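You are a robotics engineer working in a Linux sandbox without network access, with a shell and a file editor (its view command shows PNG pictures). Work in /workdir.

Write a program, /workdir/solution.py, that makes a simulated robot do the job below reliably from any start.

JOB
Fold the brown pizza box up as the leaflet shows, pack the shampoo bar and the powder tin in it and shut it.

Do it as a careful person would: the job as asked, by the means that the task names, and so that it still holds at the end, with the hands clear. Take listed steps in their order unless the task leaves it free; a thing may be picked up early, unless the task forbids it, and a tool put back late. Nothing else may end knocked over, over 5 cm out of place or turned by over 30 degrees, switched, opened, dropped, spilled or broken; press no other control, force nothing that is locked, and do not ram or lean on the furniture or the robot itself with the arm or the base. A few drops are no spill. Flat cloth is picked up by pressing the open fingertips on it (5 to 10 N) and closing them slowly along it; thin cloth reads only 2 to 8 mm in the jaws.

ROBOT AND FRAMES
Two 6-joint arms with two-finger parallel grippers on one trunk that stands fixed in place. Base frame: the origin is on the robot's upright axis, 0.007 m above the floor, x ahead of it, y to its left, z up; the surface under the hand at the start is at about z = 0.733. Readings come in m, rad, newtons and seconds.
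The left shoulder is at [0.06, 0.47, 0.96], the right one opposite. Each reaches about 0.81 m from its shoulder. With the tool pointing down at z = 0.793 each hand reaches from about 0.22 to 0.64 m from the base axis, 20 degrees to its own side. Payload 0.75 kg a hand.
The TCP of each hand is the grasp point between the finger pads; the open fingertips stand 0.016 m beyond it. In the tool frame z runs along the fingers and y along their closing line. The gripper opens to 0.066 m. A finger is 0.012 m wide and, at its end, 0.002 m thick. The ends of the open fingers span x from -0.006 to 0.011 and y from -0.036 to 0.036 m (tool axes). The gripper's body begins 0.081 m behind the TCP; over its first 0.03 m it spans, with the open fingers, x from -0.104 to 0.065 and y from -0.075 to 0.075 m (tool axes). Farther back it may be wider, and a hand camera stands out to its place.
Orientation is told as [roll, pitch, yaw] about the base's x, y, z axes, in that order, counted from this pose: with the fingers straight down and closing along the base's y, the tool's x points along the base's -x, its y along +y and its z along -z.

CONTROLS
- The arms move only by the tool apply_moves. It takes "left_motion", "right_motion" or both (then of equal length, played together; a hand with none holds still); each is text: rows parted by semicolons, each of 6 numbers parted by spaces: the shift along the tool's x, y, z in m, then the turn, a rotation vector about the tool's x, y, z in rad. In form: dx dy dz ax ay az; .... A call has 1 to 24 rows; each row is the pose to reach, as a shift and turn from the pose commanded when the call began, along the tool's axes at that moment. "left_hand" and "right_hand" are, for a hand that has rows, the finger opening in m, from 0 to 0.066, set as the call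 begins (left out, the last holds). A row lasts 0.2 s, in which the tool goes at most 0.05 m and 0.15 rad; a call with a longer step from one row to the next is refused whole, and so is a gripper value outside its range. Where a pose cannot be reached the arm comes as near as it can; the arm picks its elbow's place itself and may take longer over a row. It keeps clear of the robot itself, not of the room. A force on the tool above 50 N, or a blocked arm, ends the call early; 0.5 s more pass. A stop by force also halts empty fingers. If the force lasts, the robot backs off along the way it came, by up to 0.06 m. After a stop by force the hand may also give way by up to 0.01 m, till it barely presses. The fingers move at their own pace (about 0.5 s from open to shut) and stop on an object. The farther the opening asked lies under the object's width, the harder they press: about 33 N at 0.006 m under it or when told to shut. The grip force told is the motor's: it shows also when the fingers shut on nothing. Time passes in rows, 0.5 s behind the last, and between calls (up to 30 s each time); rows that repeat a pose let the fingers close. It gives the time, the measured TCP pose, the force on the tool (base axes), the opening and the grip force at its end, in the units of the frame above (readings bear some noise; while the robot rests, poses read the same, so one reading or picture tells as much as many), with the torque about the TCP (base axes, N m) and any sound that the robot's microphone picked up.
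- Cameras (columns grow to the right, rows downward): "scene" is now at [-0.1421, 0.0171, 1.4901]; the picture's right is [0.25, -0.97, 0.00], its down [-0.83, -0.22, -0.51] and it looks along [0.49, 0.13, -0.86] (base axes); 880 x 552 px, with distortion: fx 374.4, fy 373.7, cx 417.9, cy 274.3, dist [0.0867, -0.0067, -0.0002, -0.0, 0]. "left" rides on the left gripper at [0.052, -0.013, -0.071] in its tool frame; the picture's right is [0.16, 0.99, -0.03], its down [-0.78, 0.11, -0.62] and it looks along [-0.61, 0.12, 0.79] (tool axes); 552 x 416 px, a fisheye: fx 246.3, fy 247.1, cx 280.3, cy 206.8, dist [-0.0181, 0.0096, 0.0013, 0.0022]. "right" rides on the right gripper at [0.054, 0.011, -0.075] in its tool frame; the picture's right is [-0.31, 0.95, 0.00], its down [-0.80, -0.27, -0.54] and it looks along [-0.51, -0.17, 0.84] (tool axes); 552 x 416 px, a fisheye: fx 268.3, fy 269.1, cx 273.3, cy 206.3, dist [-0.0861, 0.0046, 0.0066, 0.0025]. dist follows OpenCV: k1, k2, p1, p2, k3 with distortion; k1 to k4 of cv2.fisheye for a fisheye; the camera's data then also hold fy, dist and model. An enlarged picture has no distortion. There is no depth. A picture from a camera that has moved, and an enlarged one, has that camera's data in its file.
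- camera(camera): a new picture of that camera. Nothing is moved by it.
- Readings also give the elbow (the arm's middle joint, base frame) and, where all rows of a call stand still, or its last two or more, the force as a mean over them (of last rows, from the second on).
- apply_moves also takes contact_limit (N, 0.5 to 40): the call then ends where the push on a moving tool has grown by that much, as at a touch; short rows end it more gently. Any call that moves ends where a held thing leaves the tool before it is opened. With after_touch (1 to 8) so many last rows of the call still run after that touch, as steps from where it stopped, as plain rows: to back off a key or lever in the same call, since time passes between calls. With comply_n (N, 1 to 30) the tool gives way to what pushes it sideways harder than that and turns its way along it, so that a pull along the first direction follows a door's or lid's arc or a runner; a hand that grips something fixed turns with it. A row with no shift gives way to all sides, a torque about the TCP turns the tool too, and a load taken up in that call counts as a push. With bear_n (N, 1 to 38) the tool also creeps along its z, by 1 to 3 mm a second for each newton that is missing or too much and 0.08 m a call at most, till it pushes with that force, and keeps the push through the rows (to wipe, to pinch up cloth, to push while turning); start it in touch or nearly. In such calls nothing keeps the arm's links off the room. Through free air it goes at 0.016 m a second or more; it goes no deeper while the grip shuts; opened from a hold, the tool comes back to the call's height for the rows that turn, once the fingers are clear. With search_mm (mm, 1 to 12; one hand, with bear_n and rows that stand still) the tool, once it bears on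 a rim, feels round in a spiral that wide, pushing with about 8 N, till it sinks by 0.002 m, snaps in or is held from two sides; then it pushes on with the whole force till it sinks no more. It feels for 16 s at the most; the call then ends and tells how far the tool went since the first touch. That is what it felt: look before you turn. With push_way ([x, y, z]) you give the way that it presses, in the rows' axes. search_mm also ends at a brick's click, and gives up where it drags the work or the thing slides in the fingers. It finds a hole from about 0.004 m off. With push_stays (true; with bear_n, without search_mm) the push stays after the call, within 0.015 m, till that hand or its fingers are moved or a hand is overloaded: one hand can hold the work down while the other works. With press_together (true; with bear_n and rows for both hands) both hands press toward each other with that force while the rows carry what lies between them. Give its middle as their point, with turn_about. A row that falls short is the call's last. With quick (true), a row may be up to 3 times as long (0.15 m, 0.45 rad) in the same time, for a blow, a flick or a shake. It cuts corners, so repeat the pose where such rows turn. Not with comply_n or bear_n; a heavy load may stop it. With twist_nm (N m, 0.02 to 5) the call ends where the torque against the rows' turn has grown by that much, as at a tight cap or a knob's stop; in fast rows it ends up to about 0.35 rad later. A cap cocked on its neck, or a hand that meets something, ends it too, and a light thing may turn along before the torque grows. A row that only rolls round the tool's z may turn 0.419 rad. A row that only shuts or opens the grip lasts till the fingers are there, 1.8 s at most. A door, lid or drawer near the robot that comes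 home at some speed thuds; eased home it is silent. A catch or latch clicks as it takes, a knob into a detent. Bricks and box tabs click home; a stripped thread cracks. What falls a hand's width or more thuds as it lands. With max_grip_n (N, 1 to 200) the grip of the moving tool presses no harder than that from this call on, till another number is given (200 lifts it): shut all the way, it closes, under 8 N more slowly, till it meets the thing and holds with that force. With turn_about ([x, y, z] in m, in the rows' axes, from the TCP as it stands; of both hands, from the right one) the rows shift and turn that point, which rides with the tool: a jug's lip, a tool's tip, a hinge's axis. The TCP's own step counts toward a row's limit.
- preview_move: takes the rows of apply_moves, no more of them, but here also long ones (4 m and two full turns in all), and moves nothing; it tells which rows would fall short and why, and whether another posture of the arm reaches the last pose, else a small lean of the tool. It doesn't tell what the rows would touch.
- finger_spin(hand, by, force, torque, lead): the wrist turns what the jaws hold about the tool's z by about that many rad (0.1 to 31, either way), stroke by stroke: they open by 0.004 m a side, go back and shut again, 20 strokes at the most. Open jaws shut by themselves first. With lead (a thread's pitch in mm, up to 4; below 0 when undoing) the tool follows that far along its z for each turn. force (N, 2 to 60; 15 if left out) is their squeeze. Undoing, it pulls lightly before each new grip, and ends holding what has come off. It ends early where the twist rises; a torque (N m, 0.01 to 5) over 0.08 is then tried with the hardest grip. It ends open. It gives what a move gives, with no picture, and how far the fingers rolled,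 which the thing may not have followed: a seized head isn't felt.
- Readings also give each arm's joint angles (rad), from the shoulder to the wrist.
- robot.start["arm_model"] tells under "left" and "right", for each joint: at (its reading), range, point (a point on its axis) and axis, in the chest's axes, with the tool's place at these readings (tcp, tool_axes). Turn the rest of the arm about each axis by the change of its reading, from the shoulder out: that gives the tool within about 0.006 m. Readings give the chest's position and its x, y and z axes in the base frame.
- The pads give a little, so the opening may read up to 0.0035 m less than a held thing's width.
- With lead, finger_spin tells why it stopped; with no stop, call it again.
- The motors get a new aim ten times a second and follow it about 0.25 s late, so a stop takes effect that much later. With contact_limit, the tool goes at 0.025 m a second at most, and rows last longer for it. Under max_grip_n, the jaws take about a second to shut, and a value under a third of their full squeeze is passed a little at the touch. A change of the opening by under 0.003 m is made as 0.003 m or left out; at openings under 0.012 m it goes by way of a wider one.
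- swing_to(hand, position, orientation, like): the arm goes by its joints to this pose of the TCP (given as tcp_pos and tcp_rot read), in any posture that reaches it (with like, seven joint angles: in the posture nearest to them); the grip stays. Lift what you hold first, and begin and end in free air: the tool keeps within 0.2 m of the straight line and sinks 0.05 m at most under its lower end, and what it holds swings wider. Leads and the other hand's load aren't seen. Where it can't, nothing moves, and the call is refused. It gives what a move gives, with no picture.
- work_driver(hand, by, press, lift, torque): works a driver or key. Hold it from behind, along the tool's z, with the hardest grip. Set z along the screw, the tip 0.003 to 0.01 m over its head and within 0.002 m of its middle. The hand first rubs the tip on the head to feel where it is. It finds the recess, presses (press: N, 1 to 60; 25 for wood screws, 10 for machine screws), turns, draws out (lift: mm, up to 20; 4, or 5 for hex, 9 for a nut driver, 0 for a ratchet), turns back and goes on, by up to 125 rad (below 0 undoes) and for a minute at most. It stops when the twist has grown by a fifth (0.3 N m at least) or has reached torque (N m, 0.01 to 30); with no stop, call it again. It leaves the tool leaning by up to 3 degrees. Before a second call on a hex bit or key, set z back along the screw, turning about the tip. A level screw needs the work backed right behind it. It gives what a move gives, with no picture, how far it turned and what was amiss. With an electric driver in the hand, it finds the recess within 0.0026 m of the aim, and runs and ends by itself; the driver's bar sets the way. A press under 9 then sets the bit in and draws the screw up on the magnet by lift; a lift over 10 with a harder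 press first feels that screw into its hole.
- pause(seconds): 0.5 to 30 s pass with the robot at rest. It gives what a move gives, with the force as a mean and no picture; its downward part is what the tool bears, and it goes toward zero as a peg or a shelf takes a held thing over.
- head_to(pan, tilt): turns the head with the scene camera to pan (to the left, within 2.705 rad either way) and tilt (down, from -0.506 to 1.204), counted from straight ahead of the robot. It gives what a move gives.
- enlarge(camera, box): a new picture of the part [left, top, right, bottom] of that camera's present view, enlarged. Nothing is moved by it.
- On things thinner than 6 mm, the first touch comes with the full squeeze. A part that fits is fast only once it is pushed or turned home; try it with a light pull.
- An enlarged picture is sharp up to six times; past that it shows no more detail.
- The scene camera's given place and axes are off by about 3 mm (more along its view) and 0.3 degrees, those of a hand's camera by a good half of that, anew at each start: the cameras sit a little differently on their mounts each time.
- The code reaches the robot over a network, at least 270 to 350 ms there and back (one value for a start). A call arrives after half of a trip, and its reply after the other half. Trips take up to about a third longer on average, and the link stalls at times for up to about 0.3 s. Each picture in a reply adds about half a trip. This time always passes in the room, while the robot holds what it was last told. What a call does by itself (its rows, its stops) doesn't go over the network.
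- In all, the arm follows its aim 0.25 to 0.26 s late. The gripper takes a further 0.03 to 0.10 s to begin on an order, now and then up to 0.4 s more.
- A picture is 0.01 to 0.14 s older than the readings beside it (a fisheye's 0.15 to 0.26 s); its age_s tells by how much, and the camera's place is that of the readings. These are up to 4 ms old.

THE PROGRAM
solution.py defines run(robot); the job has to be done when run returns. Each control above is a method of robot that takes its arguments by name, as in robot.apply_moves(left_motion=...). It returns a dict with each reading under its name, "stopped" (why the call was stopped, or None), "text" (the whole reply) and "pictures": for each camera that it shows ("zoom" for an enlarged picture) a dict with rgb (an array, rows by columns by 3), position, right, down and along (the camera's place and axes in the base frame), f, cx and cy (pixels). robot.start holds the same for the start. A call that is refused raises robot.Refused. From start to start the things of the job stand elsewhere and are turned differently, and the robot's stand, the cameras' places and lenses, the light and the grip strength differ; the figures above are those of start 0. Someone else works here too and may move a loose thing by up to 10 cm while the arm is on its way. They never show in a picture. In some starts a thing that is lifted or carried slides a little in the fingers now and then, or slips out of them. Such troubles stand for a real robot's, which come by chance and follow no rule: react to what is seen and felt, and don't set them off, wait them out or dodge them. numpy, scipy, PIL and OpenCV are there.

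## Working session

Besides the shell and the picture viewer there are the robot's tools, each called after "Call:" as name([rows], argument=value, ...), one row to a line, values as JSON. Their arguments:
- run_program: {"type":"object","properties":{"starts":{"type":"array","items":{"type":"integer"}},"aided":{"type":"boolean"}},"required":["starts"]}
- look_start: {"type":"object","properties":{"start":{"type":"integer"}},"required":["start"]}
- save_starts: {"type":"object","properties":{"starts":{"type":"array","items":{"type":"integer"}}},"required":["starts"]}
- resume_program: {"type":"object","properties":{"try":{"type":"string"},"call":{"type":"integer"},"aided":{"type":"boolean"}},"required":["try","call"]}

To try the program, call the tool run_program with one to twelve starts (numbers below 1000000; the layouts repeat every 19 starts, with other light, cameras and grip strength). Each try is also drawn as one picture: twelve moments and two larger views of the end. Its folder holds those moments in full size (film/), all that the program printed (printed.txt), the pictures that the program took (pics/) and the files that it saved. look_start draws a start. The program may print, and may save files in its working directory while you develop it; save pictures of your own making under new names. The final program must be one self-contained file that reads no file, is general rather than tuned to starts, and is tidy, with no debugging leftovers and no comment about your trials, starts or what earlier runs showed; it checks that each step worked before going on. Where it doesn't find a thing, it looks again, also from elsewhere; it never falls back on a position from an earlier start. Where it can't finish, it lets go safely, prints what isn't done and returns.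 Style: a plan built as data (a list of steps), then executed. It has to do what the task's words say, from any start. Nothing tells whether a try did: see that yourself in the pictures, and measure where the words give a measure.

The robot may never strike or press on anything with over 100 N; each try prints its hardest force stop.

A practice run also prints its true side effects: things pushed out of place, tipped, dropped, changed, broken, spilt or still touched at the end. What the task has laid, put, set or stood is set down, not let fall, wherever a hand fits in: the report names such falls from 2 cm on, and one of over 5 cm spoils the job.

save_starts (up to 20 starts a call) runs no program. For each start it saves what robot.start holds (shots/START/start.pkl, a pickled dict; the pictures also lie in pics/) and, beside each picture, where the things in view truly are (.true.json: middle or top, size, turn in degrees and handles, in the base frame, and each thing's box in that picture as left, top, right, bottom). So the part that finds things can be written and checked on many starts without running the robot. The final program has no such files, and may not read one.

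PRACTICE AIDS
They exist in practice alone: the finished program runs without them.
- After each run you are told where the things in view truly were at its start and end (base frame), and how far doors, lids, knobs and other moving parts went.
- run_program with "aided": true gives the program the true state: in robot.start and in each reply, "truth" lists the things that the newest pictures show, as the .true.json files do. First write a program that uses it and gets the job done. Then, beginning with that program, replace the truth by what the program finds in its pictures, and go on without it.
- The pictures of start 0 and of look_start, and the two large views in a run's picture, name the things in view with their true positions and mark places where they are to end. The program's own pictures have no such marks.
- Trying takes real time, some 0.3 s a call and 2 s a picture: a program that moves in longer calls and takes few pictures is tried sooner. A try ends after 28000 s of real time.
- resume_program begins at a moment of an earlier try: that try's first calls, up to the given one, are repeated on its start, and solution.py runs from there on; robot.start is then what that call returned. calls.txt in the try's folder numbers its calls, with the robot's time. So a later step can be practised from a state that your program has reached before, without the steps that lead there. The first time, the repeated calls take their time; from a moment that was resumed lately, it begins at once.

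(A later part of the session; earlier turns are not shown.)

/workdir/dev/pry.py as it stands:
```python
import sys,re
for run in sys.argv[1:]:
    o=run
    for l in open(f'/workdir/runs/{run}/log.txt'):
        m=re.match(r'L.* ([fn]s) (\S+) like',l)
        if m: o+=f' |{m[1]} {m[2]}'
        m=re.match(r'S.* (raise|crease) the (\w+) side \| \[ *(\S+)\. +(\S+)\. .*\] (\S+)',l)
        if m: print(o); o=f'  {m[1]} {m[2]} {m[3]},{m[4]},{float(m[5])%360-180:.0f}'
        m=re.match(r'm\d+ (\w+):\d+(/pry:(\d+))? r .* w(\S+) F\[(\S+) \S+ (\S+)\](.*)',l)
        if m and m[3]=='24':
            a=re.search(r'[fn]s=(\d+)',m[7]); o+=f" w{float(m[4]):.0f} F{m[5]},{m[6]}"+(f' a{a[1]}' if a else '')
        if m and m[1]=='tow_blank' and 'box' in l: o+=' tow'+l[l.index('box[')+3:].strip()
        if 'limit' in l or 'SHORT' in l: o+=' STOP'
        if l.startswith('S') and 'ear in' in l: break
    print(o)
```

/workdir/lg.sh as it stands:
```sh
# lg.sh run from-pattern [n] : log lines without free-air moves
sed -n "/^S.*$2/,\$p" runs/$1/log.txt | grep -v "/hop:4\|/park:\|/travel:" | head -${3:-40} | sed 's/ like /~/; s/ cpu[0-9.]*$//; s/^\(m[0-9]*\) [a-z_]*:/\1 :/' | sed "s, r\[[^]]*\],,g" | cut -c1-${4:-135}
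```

Call:
run_program(starts=[1,3,8,9,17], aided=true)

```text
start 1: the program ran to its end; ended at 748 s after 371 calls; force stops 0; side effects: none; picture: runs/061_start1/film.png
truly, at the start (base frame, m): brown pizza box middle [0.339, -0.315, 0.747], turned 152.0 degrees; shampoo bar middle [0.501, -0.033, 0.759], turned 137.0 degrees; brown pizza box inside top [0.338, -0.317, 0.749], turned 152.0 degrees; powder tin middle [0.408, -0.048, 0.759], turned 92.0 degrees; leaflet middle [0.646, -0.35, 0.879], turned -111.0 degrees; brown pizza box left side middle [0.433, -0.364, 0.747], turned to -0.0 degrees (shut 90.0, open 0.0); brown pizza box left back ear middle [0.386, -0.453, 0.747], turned to 0.0 degrees (shut 90.0, open 0.0); brown pizza box left front ear middle [0.48, -0.273, 0.747], turned to -0.0 degrees (shut 90.0, open 0.0); brown pizza box back wall middle [0.292, -0.404, 0.747], turned to -0.0 degrees (shut 90.0, open 0.0); brown pizza box front wall middle [0.386, -0.226, 0.747], turned to -0.0 degrees (shut 90.0, open 0.0); brown pizza box left lid wing middle [0.331, -0.536, 0.747], turned to 0.0 degrees (shut 90.0, open 0.0); brown pizza box wall top middle [0.399, -0.202, 0.747], turned to -0.0 degrees (shut 90.0, open 0.0); brown pizza box inner wall middle [0.411, -0.178, 0.747], turned to 0.0 degrees (shut 90.0, open 0.0); brown pizza box lid middle [0.248, -0.489, 0.747], turned to 0.0 degrees (shut 90.0, open 0.0); brown pizza box right side middle [0.246, -0.266, 0.747], turned to -0.0 degrees (shut 90.0, open 0.0); brown pizza box right back ear middle [0.199, -0.355, 0.747], turned to 0.0 degrees (shut 90.0, open 0.0)
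truly, at the end (base frame, m): brown pizza box middle [0.38, -0.221, 0.747], turned 175.0 degrees; shampoo bar middle [0.501, -0.033, 0.759], turned 137.0 degrees; brown pizza box inside top [0.38, -0.223, 0.749], turned 175.0 degrees; powder tin middle [0.408, -0.048, 0.759], turned 92.0 degrees; brown pizza box lid flap middle [0.353, -0.507, 0.747], turned to 0.2 degrees (shut 90.0, open 0.0); brown pizza box right lid wing middle [0.267, -0.411, 0.748], turned to 0.4 degrees (shut 90.0, open 0.0); brown pizza box lid middle [0.362, -0.417, 0.748], turned to -0.3 degrees (shut 90.0, open 0.0); brown pizza box right back ear middle [0.314, -0.293, 0.775], turned to 80.1 degrees (shut 90.0, open 0.0); brown pizza box left lid wing middle [0.456, -0.429, 0.748], turned to 0.1 degrees (shut 90.0, open 0.0); brown pizza box back wall middle [0.371, -0.322, 0.748], turned to 0.3 degrees (shut 90.0, open 0.0); brown pizza box left back ear middle [0.434, -0.304, 0.777], turned to 80.3 degrees (shut 90.0, open 0.0); brown pizza box right side middle [0.295, -0.213, 0.771], turned to 80.6 degrees (shut 90.0, open 0.0); brown pizza box left side middle [0.467, -0.229, 0.771], turned to 76.8 degrees (shut 90.0, open 0.0); leaflet middle [0.647, -0.349, 0.879], turned -111.0 degrees; brown pizza box inner wall middle [0.389, -0.131, 0.809], turned to 22.7 degrees (shut 90.0, open 0.0)
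truly, parts that move: brown pizza box left side turns from 90 (shut) to 0 (open) degrees: -0 at the start, -0 to 137.3 on the way, 76.8 at the end; brown pizza box left back ear turns from 90 (shut) to 0 (open) degrees: 0 at the start, -5.6 to 154.1 on the way, 80.3 at the end; brown pizza box left front ear turns from 90 (shut) to 0 (open) degrees: -0 at the start, -5.6 to 152.3 on the way, 79.9 at the end; brown pizza box back wall turns from 90 (shut) to 0 (open) degrees: -0 at the start, -1 to 0.4 on the way, 0.3 at the end; brown pizza box front wall turns from 90 (shut) to 0 (open) degrees: -0 at the start, -1.5 to 90.6 on the way, 50.1 at the end; brown pizza box left lid wing turns from 90 (shut) to 0 (open) degrees: 0 at the start, -0.8 to 0.2 on the way, 0.1 at the end; brown pizza box wall top turns from 90 (shut) to 0 (open) degrees: -0 at the start, -0.1 to 94.1 on the way, 55.2 at the end; brown pizza box inner wall turns from 90 (shut) to 0 (open) degrees: 0 at the start, 0 to 49.5 on the way, 22.7 at the end
Trying to lock its tabs: the right hand did not get where it was sent.
FAILED lock its tabs

start 3: the program ran to its end; ended at 1236 s after 609 calls; force stops 0; side effects: none; picture: runs/061_start3/film.png
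truly, at the start (base frame, m): brown pizza box middle [0.338, -0.251, 0.735], turned 169.0 degrees; shampoo bar middle [0.469, 0.029, 0.747], turned -21.0 degrees; brown pizza box inside top [0.338, -0.253, 0.736], turned 169.0 degrees; powder tin middle [0.381, -0.008, 0.746], turned -105.0 degrees; leaflet middle [0.622, -0.367, 0.866], turned -82.0 degrees; brown pizza box left side middle [0.442, -0.272, 0.735], turned to -0.0 degrees (shut 90.0, open 0.0); brown pizza box left back ear middle [0.423, -0.37, 0.735], turned to 0.0 degrees (shut 90.0, open 0.0); brown pizza box back wall middle [0.319, -0.35, 0.735], turned to -0.0 degrees (shut 90.0, open 0.0); brown pizza box left front ear middle [0.462, -0.171, 0.735], turned to -0.0 degrees (shut 90.0, open 0.0); brown pizza box left lid wing middle [0.394, -0.465, 0.735], turned to 0.0 degrees (shut 90.0, open 0.0); brown pizza box lid middle [0.301, -0.444, 0.735], turned to 0.0 degrees (shut 90.0, open 0.0); brown pizza box front wall middle [0.358, -0.152, 0.735], turned to -0.0 degrees (shut 90.0, open 0.0); brown pizza box wall top middle [0.363, -0.126, 0.735], turned to -0.0 degrees (shut 90.0, open 0.0); brown pizza box inner wall middle [0.368, -0.099, 0.735], turned to 0.0 degrees (shut 90.0, open 0.0); brown pizza box right side middle [0.235, -0.231, 0.735], turned to -0.0 degrees (shut 90.0, open 0.0); brown pizza box right back ear middle [0.216, -0.329, 0.735], turned to 0.0 degrees (shut 90.0, open 0.0)
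truly, at the end (base frame, m): brown pizza box middle [0.356, -0.123, 0.735], turned 173.0 degrees; shampoo bar middle [0.469, 0.032, 0.747], turned -24.0 degrees; brown pizza box inside top [0.356, -0.125, 0.736], turned 173.0 degrees; powder tin middle [0.379, -0.002, 0.746], turned -107.0 degrees; brown pizza box lid flap middle [0.325, -0.383, 0.835], turned to -8.0 degrees (shut 90.0, open 0.0); brown pizza box lid middle [0.335, -0.303, 0.794], turned to -1.4 degrees (shut 90.0, open 0.0); brown pizza box right lid wing middle [0.245, -0.288, 0.806], turned to 41.4 degrees (shut 90.0, open 0.0); brown pizza box left lid wing middle [0.429, -0.317, 0.795], turned to 0.2 degrees (shut 90.0, open 0.0); brown pizza box back wall middle [0.345, -0.22, 0.747], turned to 30.3 degrees (shut 90.0, open 0.0); leaflet middle [0.624, -0.366, 0.866], turned -82.0 degrees; brown pizza box right back ear middle [0.293, -0.192, 0.759], turned to 84.5 degrees (shut 90.0, open 0.0); brown pizza box left back ear middle [0.402, -0.205, 0.759], turned to 84.5 degrees (shut 90.0, open 0.0); checked towel middle [0.585, 0.288, 0.763], its own corners [[0.5, 0.272, 0.738], [0.553, 0.192, 0.755], [0.714, 0.371, 0.819], [0.537, 0.242, 0.776]], 17% lying open
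truly, parts that move: brown pizza box left side turns from 90 (shut) to 0 (open) degrees: -0 at the start, -0 to 136.1 on the way, 89.8 at the end; brown pizza box left back ear turns from 90 (shut) to 0 (open) degrees: 0 at the start, -2.9 to 155.1 on the way, 84.5 at the end; brown pizza box back wall turns from 90 (shut) to 0 (open) degrees: -0 at the start, -0.9 to 87.9 on the way, 30.3 at the end; brown pizza box left front ear turns from 90 (shut) to 0 (open) degrees: -0 at the start, -2.9 to 151.7 on the way, 89.6 at the end; brown pizza box left lid wing turns from 90 (shut) to 0 (open) degrees: 0 at the start, 0 to 0.2 on the way, 0.2 at the end; brown pizza box lid turns from 90 (shut) to 0 (open) degrees: 0 at the start, -1.8 to 13.7 on the way, -1.4 at the end; brown pizza box front wall turns from 90 (shut) to 0 (open) degrees: -0 at the start, -2.1 to 90.6 on the way, 89.4 at the end; brown pizza box wall top turns from 90 (shut) to 0 (open) degrees: -0 at the start, -0.1 to 97.5 on the way, 94.8 at the end
Trying to crease the far side: the check did not pass.
Trying to fold the near wing: right hand out of reach, approached as far as the arm can: row 9 (row 9: the arm would meet the robot's body; short by 0.029 m and 0.017 rad).
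Trying to fold the near wing: right hand out of reach, approached as far as the arm can: row 1 (row 1: the arm would meet the robot's body; short by 0.025 m and 0.017 rad).
Trying to crease the near wing: the check did not pass.
Trying to crease the near wing: the left hand did not get where it was sent.
Trying to crease the near wing: right hand out of reach, approached as far as the arm can: row 1 (row 1: the arm would meet the robot's body; short by 0.016 m and 0.07 rad).
Trying to crease the near wing: right hand out of reach, approached as far as the arm can: row 1 (row 1: the arm would meet the robot's body; short by 0.023 m and 0.087 rad).
FAILED crease the near wing

start 8: the program ran to its end; ended at 281 s after 139 calls; force stops 0; side effects: trial box on the floor; picture: runs/061_start8/film.png
truly, at the start (base frame, m): brown pizza box middle [0.43, -0.122, 0.743], turned -145.0 degrees; shampoo bar middle [0.397, 0.113, 0.755], turned -121.0 degrees; brown pizza box inside top [0.431, -0.124, 0.744], turned -145.0 degrees; powder tin middle [0.334, 0.134, 0.756], turned -135.0 degrees; brown pizza box right side middle [0.343, -0.182, 0.743], turned to 0.0 degrees (shut 90.0, open 0.0); brown pizza box right back ear middle [0.4, -0.264, 0.743], turned to 0.0 degrees (shut 90.0, open 0.0); goods tray middle [0.376, 0.123, 0.747], turned 89.0 degrees; brown pizza box back wall middle [0.487, -0.205, 0.743], turned to -0.0 degrees (shut 90.0, open 0.0); brown pizza box right front ear middle [0.285, -0.098, 0.743], turned to -0.0 degrees (shut 90.0, open 0.0); brown pizza box inner wall middle [0.342, 0.006, 0.743], turned to -0.0 degrees (shut 90.0, open 0.0); brown pizza box front wall middle [0.373, -0.039, 0.743], turned to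 -0.0 degrees (shut 90.0, open 0.0); brown pizza box wall top middle [0.357, -0.017, 0.743], turned to -0.0 degrees (shut 90.0, open 0.0); brown pizza box right lid wing middle [0.465, -0.34, 0.743], turned to 0.0 degrees (shut 90.0, open 0.0); brown pizza box left front ear middle [0.459, 0.022, 0.743], turned to 0.0 degrees (shut 90.0, open 0.0); brown pizza box lid middle [0.541, -0.284, 0.743], turned to 0.0 degrees (shut 90.0, open 0.0); brown pizza box left side middle [0.517, -0.062, 0.743], turned to 0.0 degrees (shut 90.0, open 0.0)
truly, at the end (base frame, m): brown pizza box middle [0.253, -0.419, 0.003], turned 55.0 degrees; shampoo bar middle [0.397, 0.113, 0.755], turned -121.0 degrees; brown pizza box inside top [0.254, -0.42, 0.001], turned 55.0 degrees; powder tin middle [0.334, 0.134, 0.756], turned -135.0 degrees; checked towel middle [0.399, 0.451, 0.768], its own corners [[0.342, 0.397, 0.746], [0.433, 0.359, 0.755], [0.458, 0.583, 0.775], [0.364, 0.387, 0.809]], 18% lying open; laundry tub middle [0.396, 0.422, 0.783], turned -58.0 degrees
truly, parts that move: brown pizza box right side turns from 90 (shut) to 0 (open) degrees: 0 at the start, 0 to 0 on the way, -0 at the end; brown pizza box right back ear turns from 90 (shut) to 0 (open) degrees: 0 at the start, 0 to 0 on the way, 0 at the end; brown pizza box back wall turns from 90 (shut) to 0 (open) degrees: -0 at the start, -0 to -0 on the way, -0 at the end; brown pizza box right front ear turns from 90 (shut) to 0 (open) degrees: -0 at the start, -0 to -0 on the way, 0 at the end; brown pizza box inner wall turns from 90 (shut) to 0 (open) degrees: -0 at the start, -0 to -0 on the way, -0 at the end; brown pizza box front wall turns from 90 (shut) to 0 (open) degrees: -0 at the start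, -0 to -0 on the way, 0 at the end; brown pizza box wall top turns from 90 (shut) to 0 (open) degrees: -0 at the start, -0 to -0 on the way, 0 at the end; brown pizza box right lid wing turns from 90 (shut) to 0 (open) degrees: 0 at the start, 0 to 0 on the way, 0 at the end
Trying to raise the far side: the box is not to be made out.
Trying to raise the far side: the box is not to be made out.
Trying to raise the far side: the box is not to be made out.
Trying to raise the far side: the box is not to be made out.
FAILED raise the far side

start 9: the program ran to its end; ended at 824 s after 417 calls; force stops 0; side effects: trial box right side is still touched; picture: runs/061_start9/film.png
truly, at the start (base frame, m): brown pizza box middle [0.453, -0.006, 0.744], turned -168.0 degrees; shampoo bar middle [0.356, 0.249, 0.757], turned 20.0 degrees; brown pizza box inside top [0.453, -0.007, 0.746], turned -168.0 degrees; powder tin middle [0.446, 0.269, 0.757], turned 40.0 degrees; goods tray middle [0.402, 0.263, 0.749], turned -69.0 degrees; brown pizza box right side middle [0.35, -0.027, 0.744], turned to -0.0 degrees (shut 90.0, open 0.0); brown pizza box right back ear middle [0.37, -0.125, 0.744], turned to 0.0 degrees (shut 90.0, open 0.0); brown pizza box back wall middle [0.473, -0.104, 0.744], turned to -0.0 degrees (shut 90.0, open 0.0); brown pizza box right front ear middle [0.329, 0.073, 0.744], turned to -0.0 degrees (shut 90.0, open 0.0); brown pizza box inner wall middle [0.422, 0.146, 0.744], turned to 0.0 degrees (shut 90.0, open 0.0); brown pizza box right lid wing middle [0.4, -0.22, 0.744], turned to 0.0 degrees (shut 90.0, open 0.0); brown pizza box front wall middle [0.433, 0.093, 0.744], turned to -0.0 degrees (shut 90.0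, open 0.0); brown pizza box wall top middle [0.427, 0.12, 0.744], turned to -0.0 degrees (shut 90.0, open 0.0); brown pizza box lid middle [0.493, -0.198, 0.744], turned to 0.0 degrees (shut 90.0, open 0.0); brown pizza box left side middle [0.557, 0.016, 0.744], turned to -0.0 degrees (shut 90.0, open 0.0); brown pizza box left back ear middle [0.577, -0.083, 0.744], turned to 0.0 degrees (shut 90.0, open 0.0)
truly, at the end (base frame, m): brown pizza box middle [0.31, -0.433, 0.961], turned -105.0 degrees; shampoo bar middle [0.356, 0.249, 0.757], turned 20.0 degrees; brown pizza box inside top [0.311, -0.433, 0.963], turned -105.0 degrees; powder tin middle [0.446, 0.269, 0.757], turned 40.0 degrees; brown pizza box right side middle [0.283, -0.5, 1.027], turned to 54.8 degrees (shut 90.0, open 0.0); brown pizza box right back ear middle [0.355, -0.473, 1.056], turned to 80.3 degrees (shut 90.0, open 0.0); brown pizza box right front ear middle [0.209, -0.471, 0.998], turned to 77.6 degrees (shut 90.0, open 0.0); brown pizza box back wall middle [0.403, -0.434, 0.998], turned to -1.0 degrees (shut 90.0, open 0.0); brown pizza box front wall middle [0.218, -0.422, 0.941], turned to 49.4 degrees (shut 90.0, open 0.0); brown pizza box wall top middle [0.198, -0.41, 0.951], turned to 51.9 degrees (shut 90.0, open 0.0); brown pizza box inner wall middle [0.196, -0.395, 0.974], turned to 1.3 degrees (shut 90.0, open 0.0); brown pizza box left back ear middle [0.386, -0.367, 0.979], turned to 81.3 degrees (shut 90.0, open 0.0); brown pizza box right lid wing middle [0.475, -0.513, 1.085], turned to 0.0 degrees (shut 90.0, open 0.0); brown pizza box left side middle [0.322, -0.349, 0.932], turned to 76.6 degrees (shut 90.0, open 0.0); brown pizza box left front ear middle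 [0.24, -0.368, 0.922], turned to 78.5 degrees (shut 90.0, open 0.0); brown pizza box lid middle [0.493, -0.435, 1.032], turned to -0.1 degrees (shut 90.0, open 0.0)
truly, parts that move: brown pizza box right side turns from 90 (shut) to 0 (open) degrees: -0 at the start, -0 to 147.5 on the way, 54.8 at the end; brown pizza box right back ear turns from 90 (shut) to 0 (open) degrees: 0 at the start, -29.7 to 154.2 on the way, 80.3 at the end; brown pizza box back wall turns from 90 (shut) to 0 (open) degrees: -0 at the start, -1.1 to 0.4 on the way, -1 at the end; brown pizza box right front ear turns from 90 (shut) to 0 (open) degrees: -0 at the start, -29.7 to 149.1 on the way, 77.6 at the end; brown pizza box inner wall turns from 90 (shut) to 0 (open) degrees: 0 at the start, 0 to 12.7 on the way, 1.3 at the end; brown pizza box right lid wing turns from 90 (shut) to 0 (open) degrees: 0 at the start, 0 to 0 on the way, 0 at the end; brown pizza box front wall turns from 90 (shut) to 0 (open) degrees: -0 at the start, -2 to 90.6 on the way, 49.4 at the end; brown pizza box wall top turns from 90 (shut) to 0 (open) degrees: -0 at the start, -0.1 to 93.9 on the way, 51.9 at the end
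Trying to roll the front wall over the ears: the check did not pass.
Trying to roll the front wall over the ears: the box is not to be made out.
Trying to roll the front wall over the ears: the box is not to be made out.
Trying to roll the front wall over the ears: the box is not to be made out.
FAILED roll the front wall over the ears

start 17: the program ran to its end; ended at 327 s after 166 calls; force stops 1, the hardest at 56 N; side effects: trial box inner is still touched; picture: runs/061_start17/film.png
truly, at the start (base frame, m): brown pizza box middle [0.448, -0.227, 0.737], turned -152.0 degrees; shampoo bar middle [0.377, 0.07, 0.75], turned -54.0 degrees; brown pizza box inside top [0.448, -0.229, 0.738], turned -152.0 degrees; powder tin middle [0.473, 0.06, 0.749], turned 175.0 degrees; brown pizza box right side middle [0.354, -0.276, 0.737], turned to -0.0 degrees (shut 90.0, open 0.0); brown pizza box right front ear middle [0.307, -0.186, 0.737], turned to -0.0 degrees (shut 90.0, open 0.0); brown pizza box front wall middle [0.401, -0.138, 0.737], turned to -0.0 degrees (shut 90.0, open 0.0); brown pizza box right back ear middle [0.401, -0.365, 0.737], turned to 0.0 degrees (shut 90.0, open 0.0); brown pizza box back wall middle [0.495, -0.316, 0.737], turned to -0.0 degrees (shut 90.0, open 0.0); brown pizza box wall top middle [0.388, -0.114, 0.737], turned to -0.0 degrees (shut 90.0, open 0.0); brown pizza box inner wall middle [0.375, -0.09, 0.737], turned to 0.0 degrees (shut 90.0, open 0.0); brown pizza box left side middle [0.541, -0.178, 0.737], turned to -0.0 degrees (shut 90.0, open 0.0); brown pizza box left front ear middle [0.493, -0.087, 0.737], turned to -0.0 degrees (shut 90.0, open 0.0); brown pizza box left back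 ear middle [0.588, -0.267, 0.737], turned to 0.0 degrees (shut 90.0, open 0.0); goods tray middle [0.421, 0.056, 0.741], turned -95.0 degrees; brown pizza box right lid wing middle [0.456, -0.448, 0.737], turned to 0.0 degrees (shut 90.0, open 0.0)
truly, at the end (base frame, m): brown pizza box middle [-0.048, -0.272, 0.088], turned 8.0 degrees; shampoo bar middle [0.377, 0.07, 0.75], turned -54.0 degrees; powder tin middle [0.473, 0.06, 0.749], turned 175.0 degrees; checked towel middle [0.613, 0.347, 0.766], its own corners [[0.53, 0.32, 0.74], [0.596, 0.255, 0.752], [0.736, 0.432, 0.81], [0.549, 0.301, 0.779]], 18% lying open; laundry tub middle [0.594, 0.321, 0.78], turned -85.0 degrees
truly, parts that move: brown pizza box right side turns from 90 (shut) to 0 (open) degrees: -0 at the start, -0 to -0 on the way, 0 at the end; brown pizza box right front ear turns from 90 (shut) to 0 (open) degrees: -0 at the start, -0 to -0 on the way, 0 at the end; brown pizza box front wall turns from 90 (shut) to 0 (open) degrees: -0 at the start, -0 to 0.1 on the way, 0 at the end; brown pizza box right back ear turns from 90 (shut) to 0 (open) degrees: 0 at the start, 0 to 0 on the way, 0 at the end; brown pizza box back wall turns from 90 (shut) to 0 (open) degrees: -0 at the start, -0.9 to 0.1 on the way, -0.9 at the end; brown pizza box wall top turns from 90 (shut) to 0 (open) degrees: -0 at the start, -0 to -0 on the way, -0 at the end; brown pizza box inner wall turns from 90 (shut) to 0 (open) degrees: 0 at the start, 0 to 0 on the way, -0 at the end; brown pizza box left side turns from 90 (shut) to 0 (open) degrees: -0 at the start, -0 to 33.2 on the way, 12.2 at the end
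Trying to raise the far side: stopped in row 23 (right hand): the force on the tool passed its limit at 56 N (the readings are from after the stop); the commanded pose is now the measured one.
Trying to raise the far side: the box is not to be made out.
Trying to raise the far side: the box is not to be made out.
Trying to raise the far side: the box is not to be made out.
FAILED raise the far side
```

```bash
cd /workdir; python dev/pry.py 061_start{1,3,8,9,17} | cut -c1-330; sh lg.sh 061_start8 "raise the far" 60 150 | grep -v "^L\|choose_goal\|hop:5\|unpin:3" | head -24
```

```text
061_start1
  raise far 339,-315,-28 |fs 0/0 |fs 18/18 |fs 28/29 |fs 35/36 |fs 86/90 |fs 66/68
  crease far 336,-319,-28 |fs 74/76
  raise near 382,-304,-16 |ns 0/0 |ns 19/20 |ns 31/31 |ns 39/40 |ns 90/89 |ns 69/69
  crease near 405,-302,-17 |ns 80/80
061_start3
  raise far 338,-251,-11 |fs -0/0 |fs 7/8 |fs 19/19 |fs 29/29 |fs 35/36 |fs 87/89 |fs 67/69
  crease far 320,-255,-11 STOP |fs 71/73 STOP |fs 74/76
  raise near 366,-337,8 |ns 0/0 |ns 17/18 |ns 26/27 |ns 32/33 |ns 90/89 |ns 69/69
  crease near 398,-323,7 |ns 83/83
061_start8
  raise far 430,-122,35 tow[397 -214 743 -157] tow[353 -245 743 -160] tow[262 -416 31 58] HEARD thud, thud
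061_start9
  raise far 453,-6,12 tow[451 -5 745 -169] tow[411 -73 745 161] tow[407 -67 745 161] tow[399 -79 745 155] |fs 0/0 |fs 18/18 |fs 28/27 |fs 36/35 |fs 87/90 |fs 67/70
  crease far 392,-81,-26 |fs 74/77
  raise near 390,-189,2 |ns -0/0 |ns 19/20 |ns 29/30 |ns 35/36 |ns 89/89 |ns 69/69
  crease near 410,-179,1 |ns 84/84
061_start17
  raise far 448,-227,28 tow[370 -322 737 -164] tow[266 -370 737 -174] tow[249 -405 737 168] |fs -0/0 |fs 0/1 STOP
S64 t149 raise the far side | [ 430. -122.  743.] -145.0 
m70 :20 r [116.7 -144 5.5] e[0.7 0 5.5] w0.0 F[-12 -7 9]
m71 :21 r [99.2 -135.7 5.5] e[2.2 -1.7 5.5] w0.0 F[11 4 1]
m72 :22 r [97.9 -135.2 5.4] e[0.9 -1.2 5.4] w0.0 F[7 8 2]
m73 :23 r [-16.5 -202.1 4.1] e[0.9 -2.1 4.1] w0.0 F[6 5 0] box[397 -214 743 -157]
m74 :25/unpin:2 r [99.1 -131.5 3.9] e[2.1 2.5 3.9] w0.0 F[0 0 -2] box[395 -212 743 -156]
m85 :20 r [115.8 -141 3.9] e[-0.2 3 3.9] w0.0 F[-7 -2 11]
m86 :21 r [101.4 -137.2 4.2] e[4.4 -3.2 4.2] w0.0 F[11 2 0]
m87 :22 r [100.9 -137.1 4.2] e[3.9 -3.1 4.2] w0.0 F[10 5 2]
m88 :23 r [24 -150.4 3.6] e[1.8 -3.2 3.6] w0.0 F[7 4 3] box[353 -245 743 -160]
m89 :25/unpin:2 r [101.1 -135.2 3.8] e[4.1 -1.2 3.8] w0.0 F[1 -1 -2]
m98 :20 r [116 -144.8 3.7] e[-0 -0.8 3.7] w0.0 F[-5 -3 9]
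m99 :21 r [99.6 -135.2 3.8] e[2.6 -1.2 3.8] w0.0 F[9 0 -2]
m100 :22 r [98.5 -135.3 3.8] e[1.5 -1.3 3.8] w0.0 F[7 4 -1]
m101 :23 r [-16.6 -176 1.7] e[-2.7 -1.6 1.7] w0.0 F[5 2 -4] box[262 -416 31 58] HEARD thud, thud
m102 :25/unpin:2 r [101.9 -133.1 3.9] e[4.9 0.9 3.9] w0.0 F[-1 -2 -4] box[253 -419 3 55]
m112 :19/settle:4 r [902.3 -458.6 276.5] e[-1.4 -0.3 -1.7] w0.0 F[-4 -1 -3]
m113 :19/settle:4 l [-9.3 -49.7 274.7] e[-1 -1.7 -3.6] w65.9 F[-4 0 -3]
m120 :19/settle:4 r [736.9 -657.1 279.1] e[0.2 -0.5 0.8] w0.0 F[-4 -1 -3]
m121 :19/settle:4 l [-48 -36.3 280 ] e[0 0.4 1.7] w65.9 F[-5 -1 -4]
m128 :19/settle:4 r [902.3 -459.9 278.4] e[0.5 1.4 0.1] w0.0 F[-4 0 -4]
m129 :19/settle:4 l [-9.1 -47.9 277.3] e[-0.3 -0.1 -1 ] w65.9 F[-3 1 -3]
m136 :19/settle:4 r [896.7 -469.2 278.9] e[-0.3 0.7 0.6] w0.0 F[-5 -1 -3]
m137 :19/settle:4 l [-8.4 -48.4 278.4] e[1.4 -0.1 0.1] w65.9 F[-5 1 -4]
```

```bash
cd /workdir && grep "SHORT\|limit" runs/061_start3/log.txt | sed "s, r\[[^]]*\],,g" | cut -c1-220; grep "^S" runs/061_start3/log.txt | cut -c1-75 | tail -8;  sh lg.sh 061_start1 "roll the" 60 150 | grep -v "hop:5\|unpin\|let_go" | cut -c1-150
```

```text
m162 crease_side:21/bend:5 r [55.6 -3.3 12.7] e[-3.6 -1.5 1.6] w35.2 F[-2 -1 1] fs=99 SHORT row 3 (row 3: the arm can't take that pose from this posture; short by 0.004 m and 0.035 rad)
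m197 crease_side:21/bend:5 r [57.1 -0.2 12.6] e[-2.8 0.1 1.4] w35.0 F[-3 -1 3] fs=104 SHORT row 3 (row 3: the arm can't take that pose from this posture; short by 0.005 m and 0.035 rad)
m465 fold_lid_panel:14/behind_lid:8 r [-111.1 -307 105 ] e[2.5 -53.3 -0.8] w50.2 F[2 -1 2] SHORT row 9 (row 9: the arm would meet the robot's body; short by 0.029 m and 0.017 rad)
m489 fold_lid_panel:16 r [-110.5 -238.9 96.8] e[-6.5 -31.6 18.9] w50.0 F[2 -2 4] SHORT row 3 (row 3: the arm would meet the robot's body; short by 0.009 m and 0.0 rad)
m490 fold_lid_panel:16 r [-110.5 -238.9 96.8] e[-6.5 -31.6 18.9] w50.0 F[0 -2 4] SHORT row 1 (row 1: the arm would meet the robot's body; short by 0.025 m and 0.017 rad)
m572 crease_wing:14/behind_lid:8 r [-80.1 -317.1 139.4] e[10.3 -34.1 8.2] w65.6 F[3 -1 5] SHORT row 17 (row 17: the arm would meet the robot's body; short by 0.007 m and 0.035 rad)
m573 crease_wing:14/behind_lid:8 r [-80.1 -317.1 139.2] e[10.3 -34.1 8 ] w65.6 F[3 0 6] SHORT row 1 (row 1: the arm would meet the robot's body; short by 0.016 m and 0.07 rad)
m594 crease_wing:14/behind_lid:8 r [-80.7 -318.6 146.3] e[9.6 -35 16 ] w65.6 F[2 0 3] SHORT row 17 (row 17: the arm would meet the robot's body; short by 0.008 m and 0.035 rad)
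m595 crease_wing:14/behind_lid:8 r [-80.7 -318.6 146.3] e[9.6 -35 16 ] w65.6 F[3 -2 3] SHORT row 1 (row 1: the arm would meet the robot's body; short by 0.023 m and 0.087 rad)
S353 t690 fold the near front ear in | [ 363. -257.  735.] -177.0 fs=77 ns=
S374 t735 fold the near back ear in | [ 361. -257.  735.] -178.0 fs=77 ns=8
S388 t766 roll the front wall over the ears | [ 361. -257.  735.] -178.0 fs
S414 t818 lock its tabs | [ 371. -182.  735.] -178.0 fs=88 ns=89 ffe=101 nf
S434 t857 raise the back wall | [ 374. -180.  735.] -178.0 fs=89 ns=89 ffe=
S446 t885 fold the near wing | [ 376. -182.  735.] -178.0 fs=89 ns=89 ffe=9
S521 t1045 crease the near wing | [ 358. -154.  735.] 177.0 fs=90 ns=90 ffe
S609 t1235 end | [ 356. -123.  735.] 173.0 fs=90 ns=90 ffe=90 nfe=90 fbe=84
S325 t654 roll the front wall over the ears | [ 366. -297.  748.] 180.0 fs=77 ns=81 ffe=80 nfe=79 fbe=80 nbe=80
L326 pic73 err[ 1.4  2.6 -0.4] ~0.91
m329 :14/take_wall:3 r [-84.4 -17.3 69.2] e[3.1 -2.3 1.2] w50.3 F[1 2 3]
m330 :14/take_wall:3 r [-86.9 -16.7 67.9] e[0.6 -1.7 -0.1] w50.3 F[-4 -2 0]
L331 pic74 err[ 1.5  3.1 -0.5] ~0.90
m332 :14/take_wall:5 r [-85.7 -16.3 15 ] e[1.8 -1.3 1 ] w50.3 F[2 0 3]
m333 :14/take_wall:6 r [-81.9 -15.6 15.4] e[-0.4 -0.6 1.4] w1.7 F[-5 -2 2] ns=90 box[367 -299 748 179]
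L336 pic75 err[0.9 3.1 0.5] ~0.81
m337 :18 r [-78.5 -13.9 31.5] e[3.4 0.2 3.5] w1.7 F[-1 1 -6] ns=85 box[370 -299 757 179]
m338 :19 l [-48.4 180.4 18.9] e[-0.7 0.8 -0.5] w34.0 F[-3 6 4]
m339 :20 l [-47.2 177 14.1] e[0.5 1.4 1.3] w34.0 F[-4 8 4]
m340 :21 l [-45.1 155.7 13 ] e[2.6 4.1 0.2] w34.2 F[-5 11 3]
m341 :22 l [-47.8 149.5 35.5] e[-0.1 4.5 -7.6] w34.2 F[1 1 -6] r [-79.6 -15 15.8] e[2.3 -0.9 1.8] w1.7 F[1 2 4] ns=90 fw=14 roll=7 box[369 -299 748 17
m342 :24 l [-42.7 118.8 73.5] e[5 4.5 -1.8] w34.4 F[-6 17 2] ns=86 nfe=82 fw=40 roll=11 box[372 -302 747 179]
m343 :26 l [-33.1 157.9 93.2] e[6.4 2.9 0.3] w34.0 F[7 -8 -1] r [-73.5 67.1 14 ] e[5.7 -9.2 -0 ] w1.7 F[-4 -13 11] fs=75 ns=90 ffe=85 nfe=89 fw=76 rol
L344 pic76 err[1.2 2.7 0.3] fw 72/76 roll 6/7~0.96
m345 :35 l [-49.3 52.6 90.5] e[-2.7 1.7 -2.4] w34.4 F[-6 15 2] ffe=92 fw=91 roll=10
m346 :35 l [-48.7 38.5 81.9] e[-2.2 1 -0.1] w34.0 F[-5 14 5] ffe=99 nfe=91 roll=25
m347 :35 l [-48.6 31.4 69.5] e[-2 -0.3 2.4] w33.6 F[-8 13 7] fs=81 ffe=108 roll=37
m348 :37 l [-47.1 41.8 63.6] e[2.9 -2.2 9.6] w0.0 F[4 -12 3] ffe=94 nfe=89 fw=80 roll=40
m349 :38 l [-52.6 44.1 58 ] e[2.4 0.1 5 ] w0.0 F[4 -12 0] fs=87 ffe=88 fw=71 roll=49
m350 :39 l [-52.7 43 53.2] e[2.3 -1 7.2] w0.0 F[-2 8 8] fs=89 roll=52
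L351 pic77 err[1.2 2.6 0.3] roll 53/53~0.94
S351 t707 lock its tabs | [ 377. -222.  747.] 174.0 fs=89 ns=90 ffe=89 nfe=88 fbe=80 nbe=80 fw=72 roll=53
m352 :7/leave_wall:1 r [-87.4 -8.9 16.7] e[1 -0.6 2.7] w43.9 F[0 -1 -3]
m353 :7/leave_wall:2 r [-87 -6.4 84.1] e[1.3 1.8 4.1] w43.9 F[0 0 -3]
L356 pic78 err[1.1 3.  0.3] roll 53/54~0.94
m357 :10 r [43 67.4 72.4] e[-2 2.4 0.4] w39.9 F[-8 -7 1]
m358 :11 r [46.3 68.1 50.4] e[1.3 3.1 20.4] w40.1 F[-5 -6 27] roll=55
m359 :12 l [-54.6 43.5 71.3] e[0.2 0.9 -4.7] w0.0 F[-1 1 -4] box[377 -221 749 175]
m362 :15 r [48 73.1 50.2] e[3 7.1 34.2] w33.8 F[-15 -12 37]
m363 :19/ease_off:2 r [48.4 74.2 50.3] e[0.4 1.1 -3.4] w33.8 F[-9 -7 27] box[380 -219 748 175]
m364 :19/open_wide:1 r [48.5 84.7 45.9] e[0.5 11.7 -7.8] w65.5 F[0 2 15] fs=91 ns=91 ffe=95 nfe=95 fw=77 roll=60 box[380 -221 747 175]
m365 :19/draw_back:1 r [51.4 65.1 89.8] e[-4.3 -6.6 -38.3] w65.9 F[-1 0 -4] fs=77 ns=81 ffe=80 nfe=80 fw=50 roll=39
m366 :19/rise:1 r [55.9 64.4 209.1] e[4.5 -0.7 9.1] w65.9 F[0 0 -3]
m367 :19/unwind:8 r [-52.9 -285.3 275.5] e[-3.3 0 2.8] w65.9 F[5 0 2]
m368 :19/settle:4 r [-53.2 -283.9 270.9] e[-3.7 1.5 -1.8] w65.9 F[-5 0 -3]
m369 :19/settle:4 l [-151.4 710.1 266.9] e[-1.6 0.5 -5.9] w0.0 F[-4 0 -4]
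m370 :25/_run_code:23 r [-49.9 -286.5 272.6] e[-0.4 -1.1 -0.1] w65.9 F[-4 1 -4]
m371 :25/_run_code:23 l [-150.3 708.6 273.3] e[-0.6 -1 0.6] w0.0 F[-5 0 -3]
S371 t748 end | [ 380. -221.  747.] 175.0 fs=77 ns=81 ffe=80 nfe=80 fbe=80 nbe=80 fw=50 roll=39 cpu 44
```

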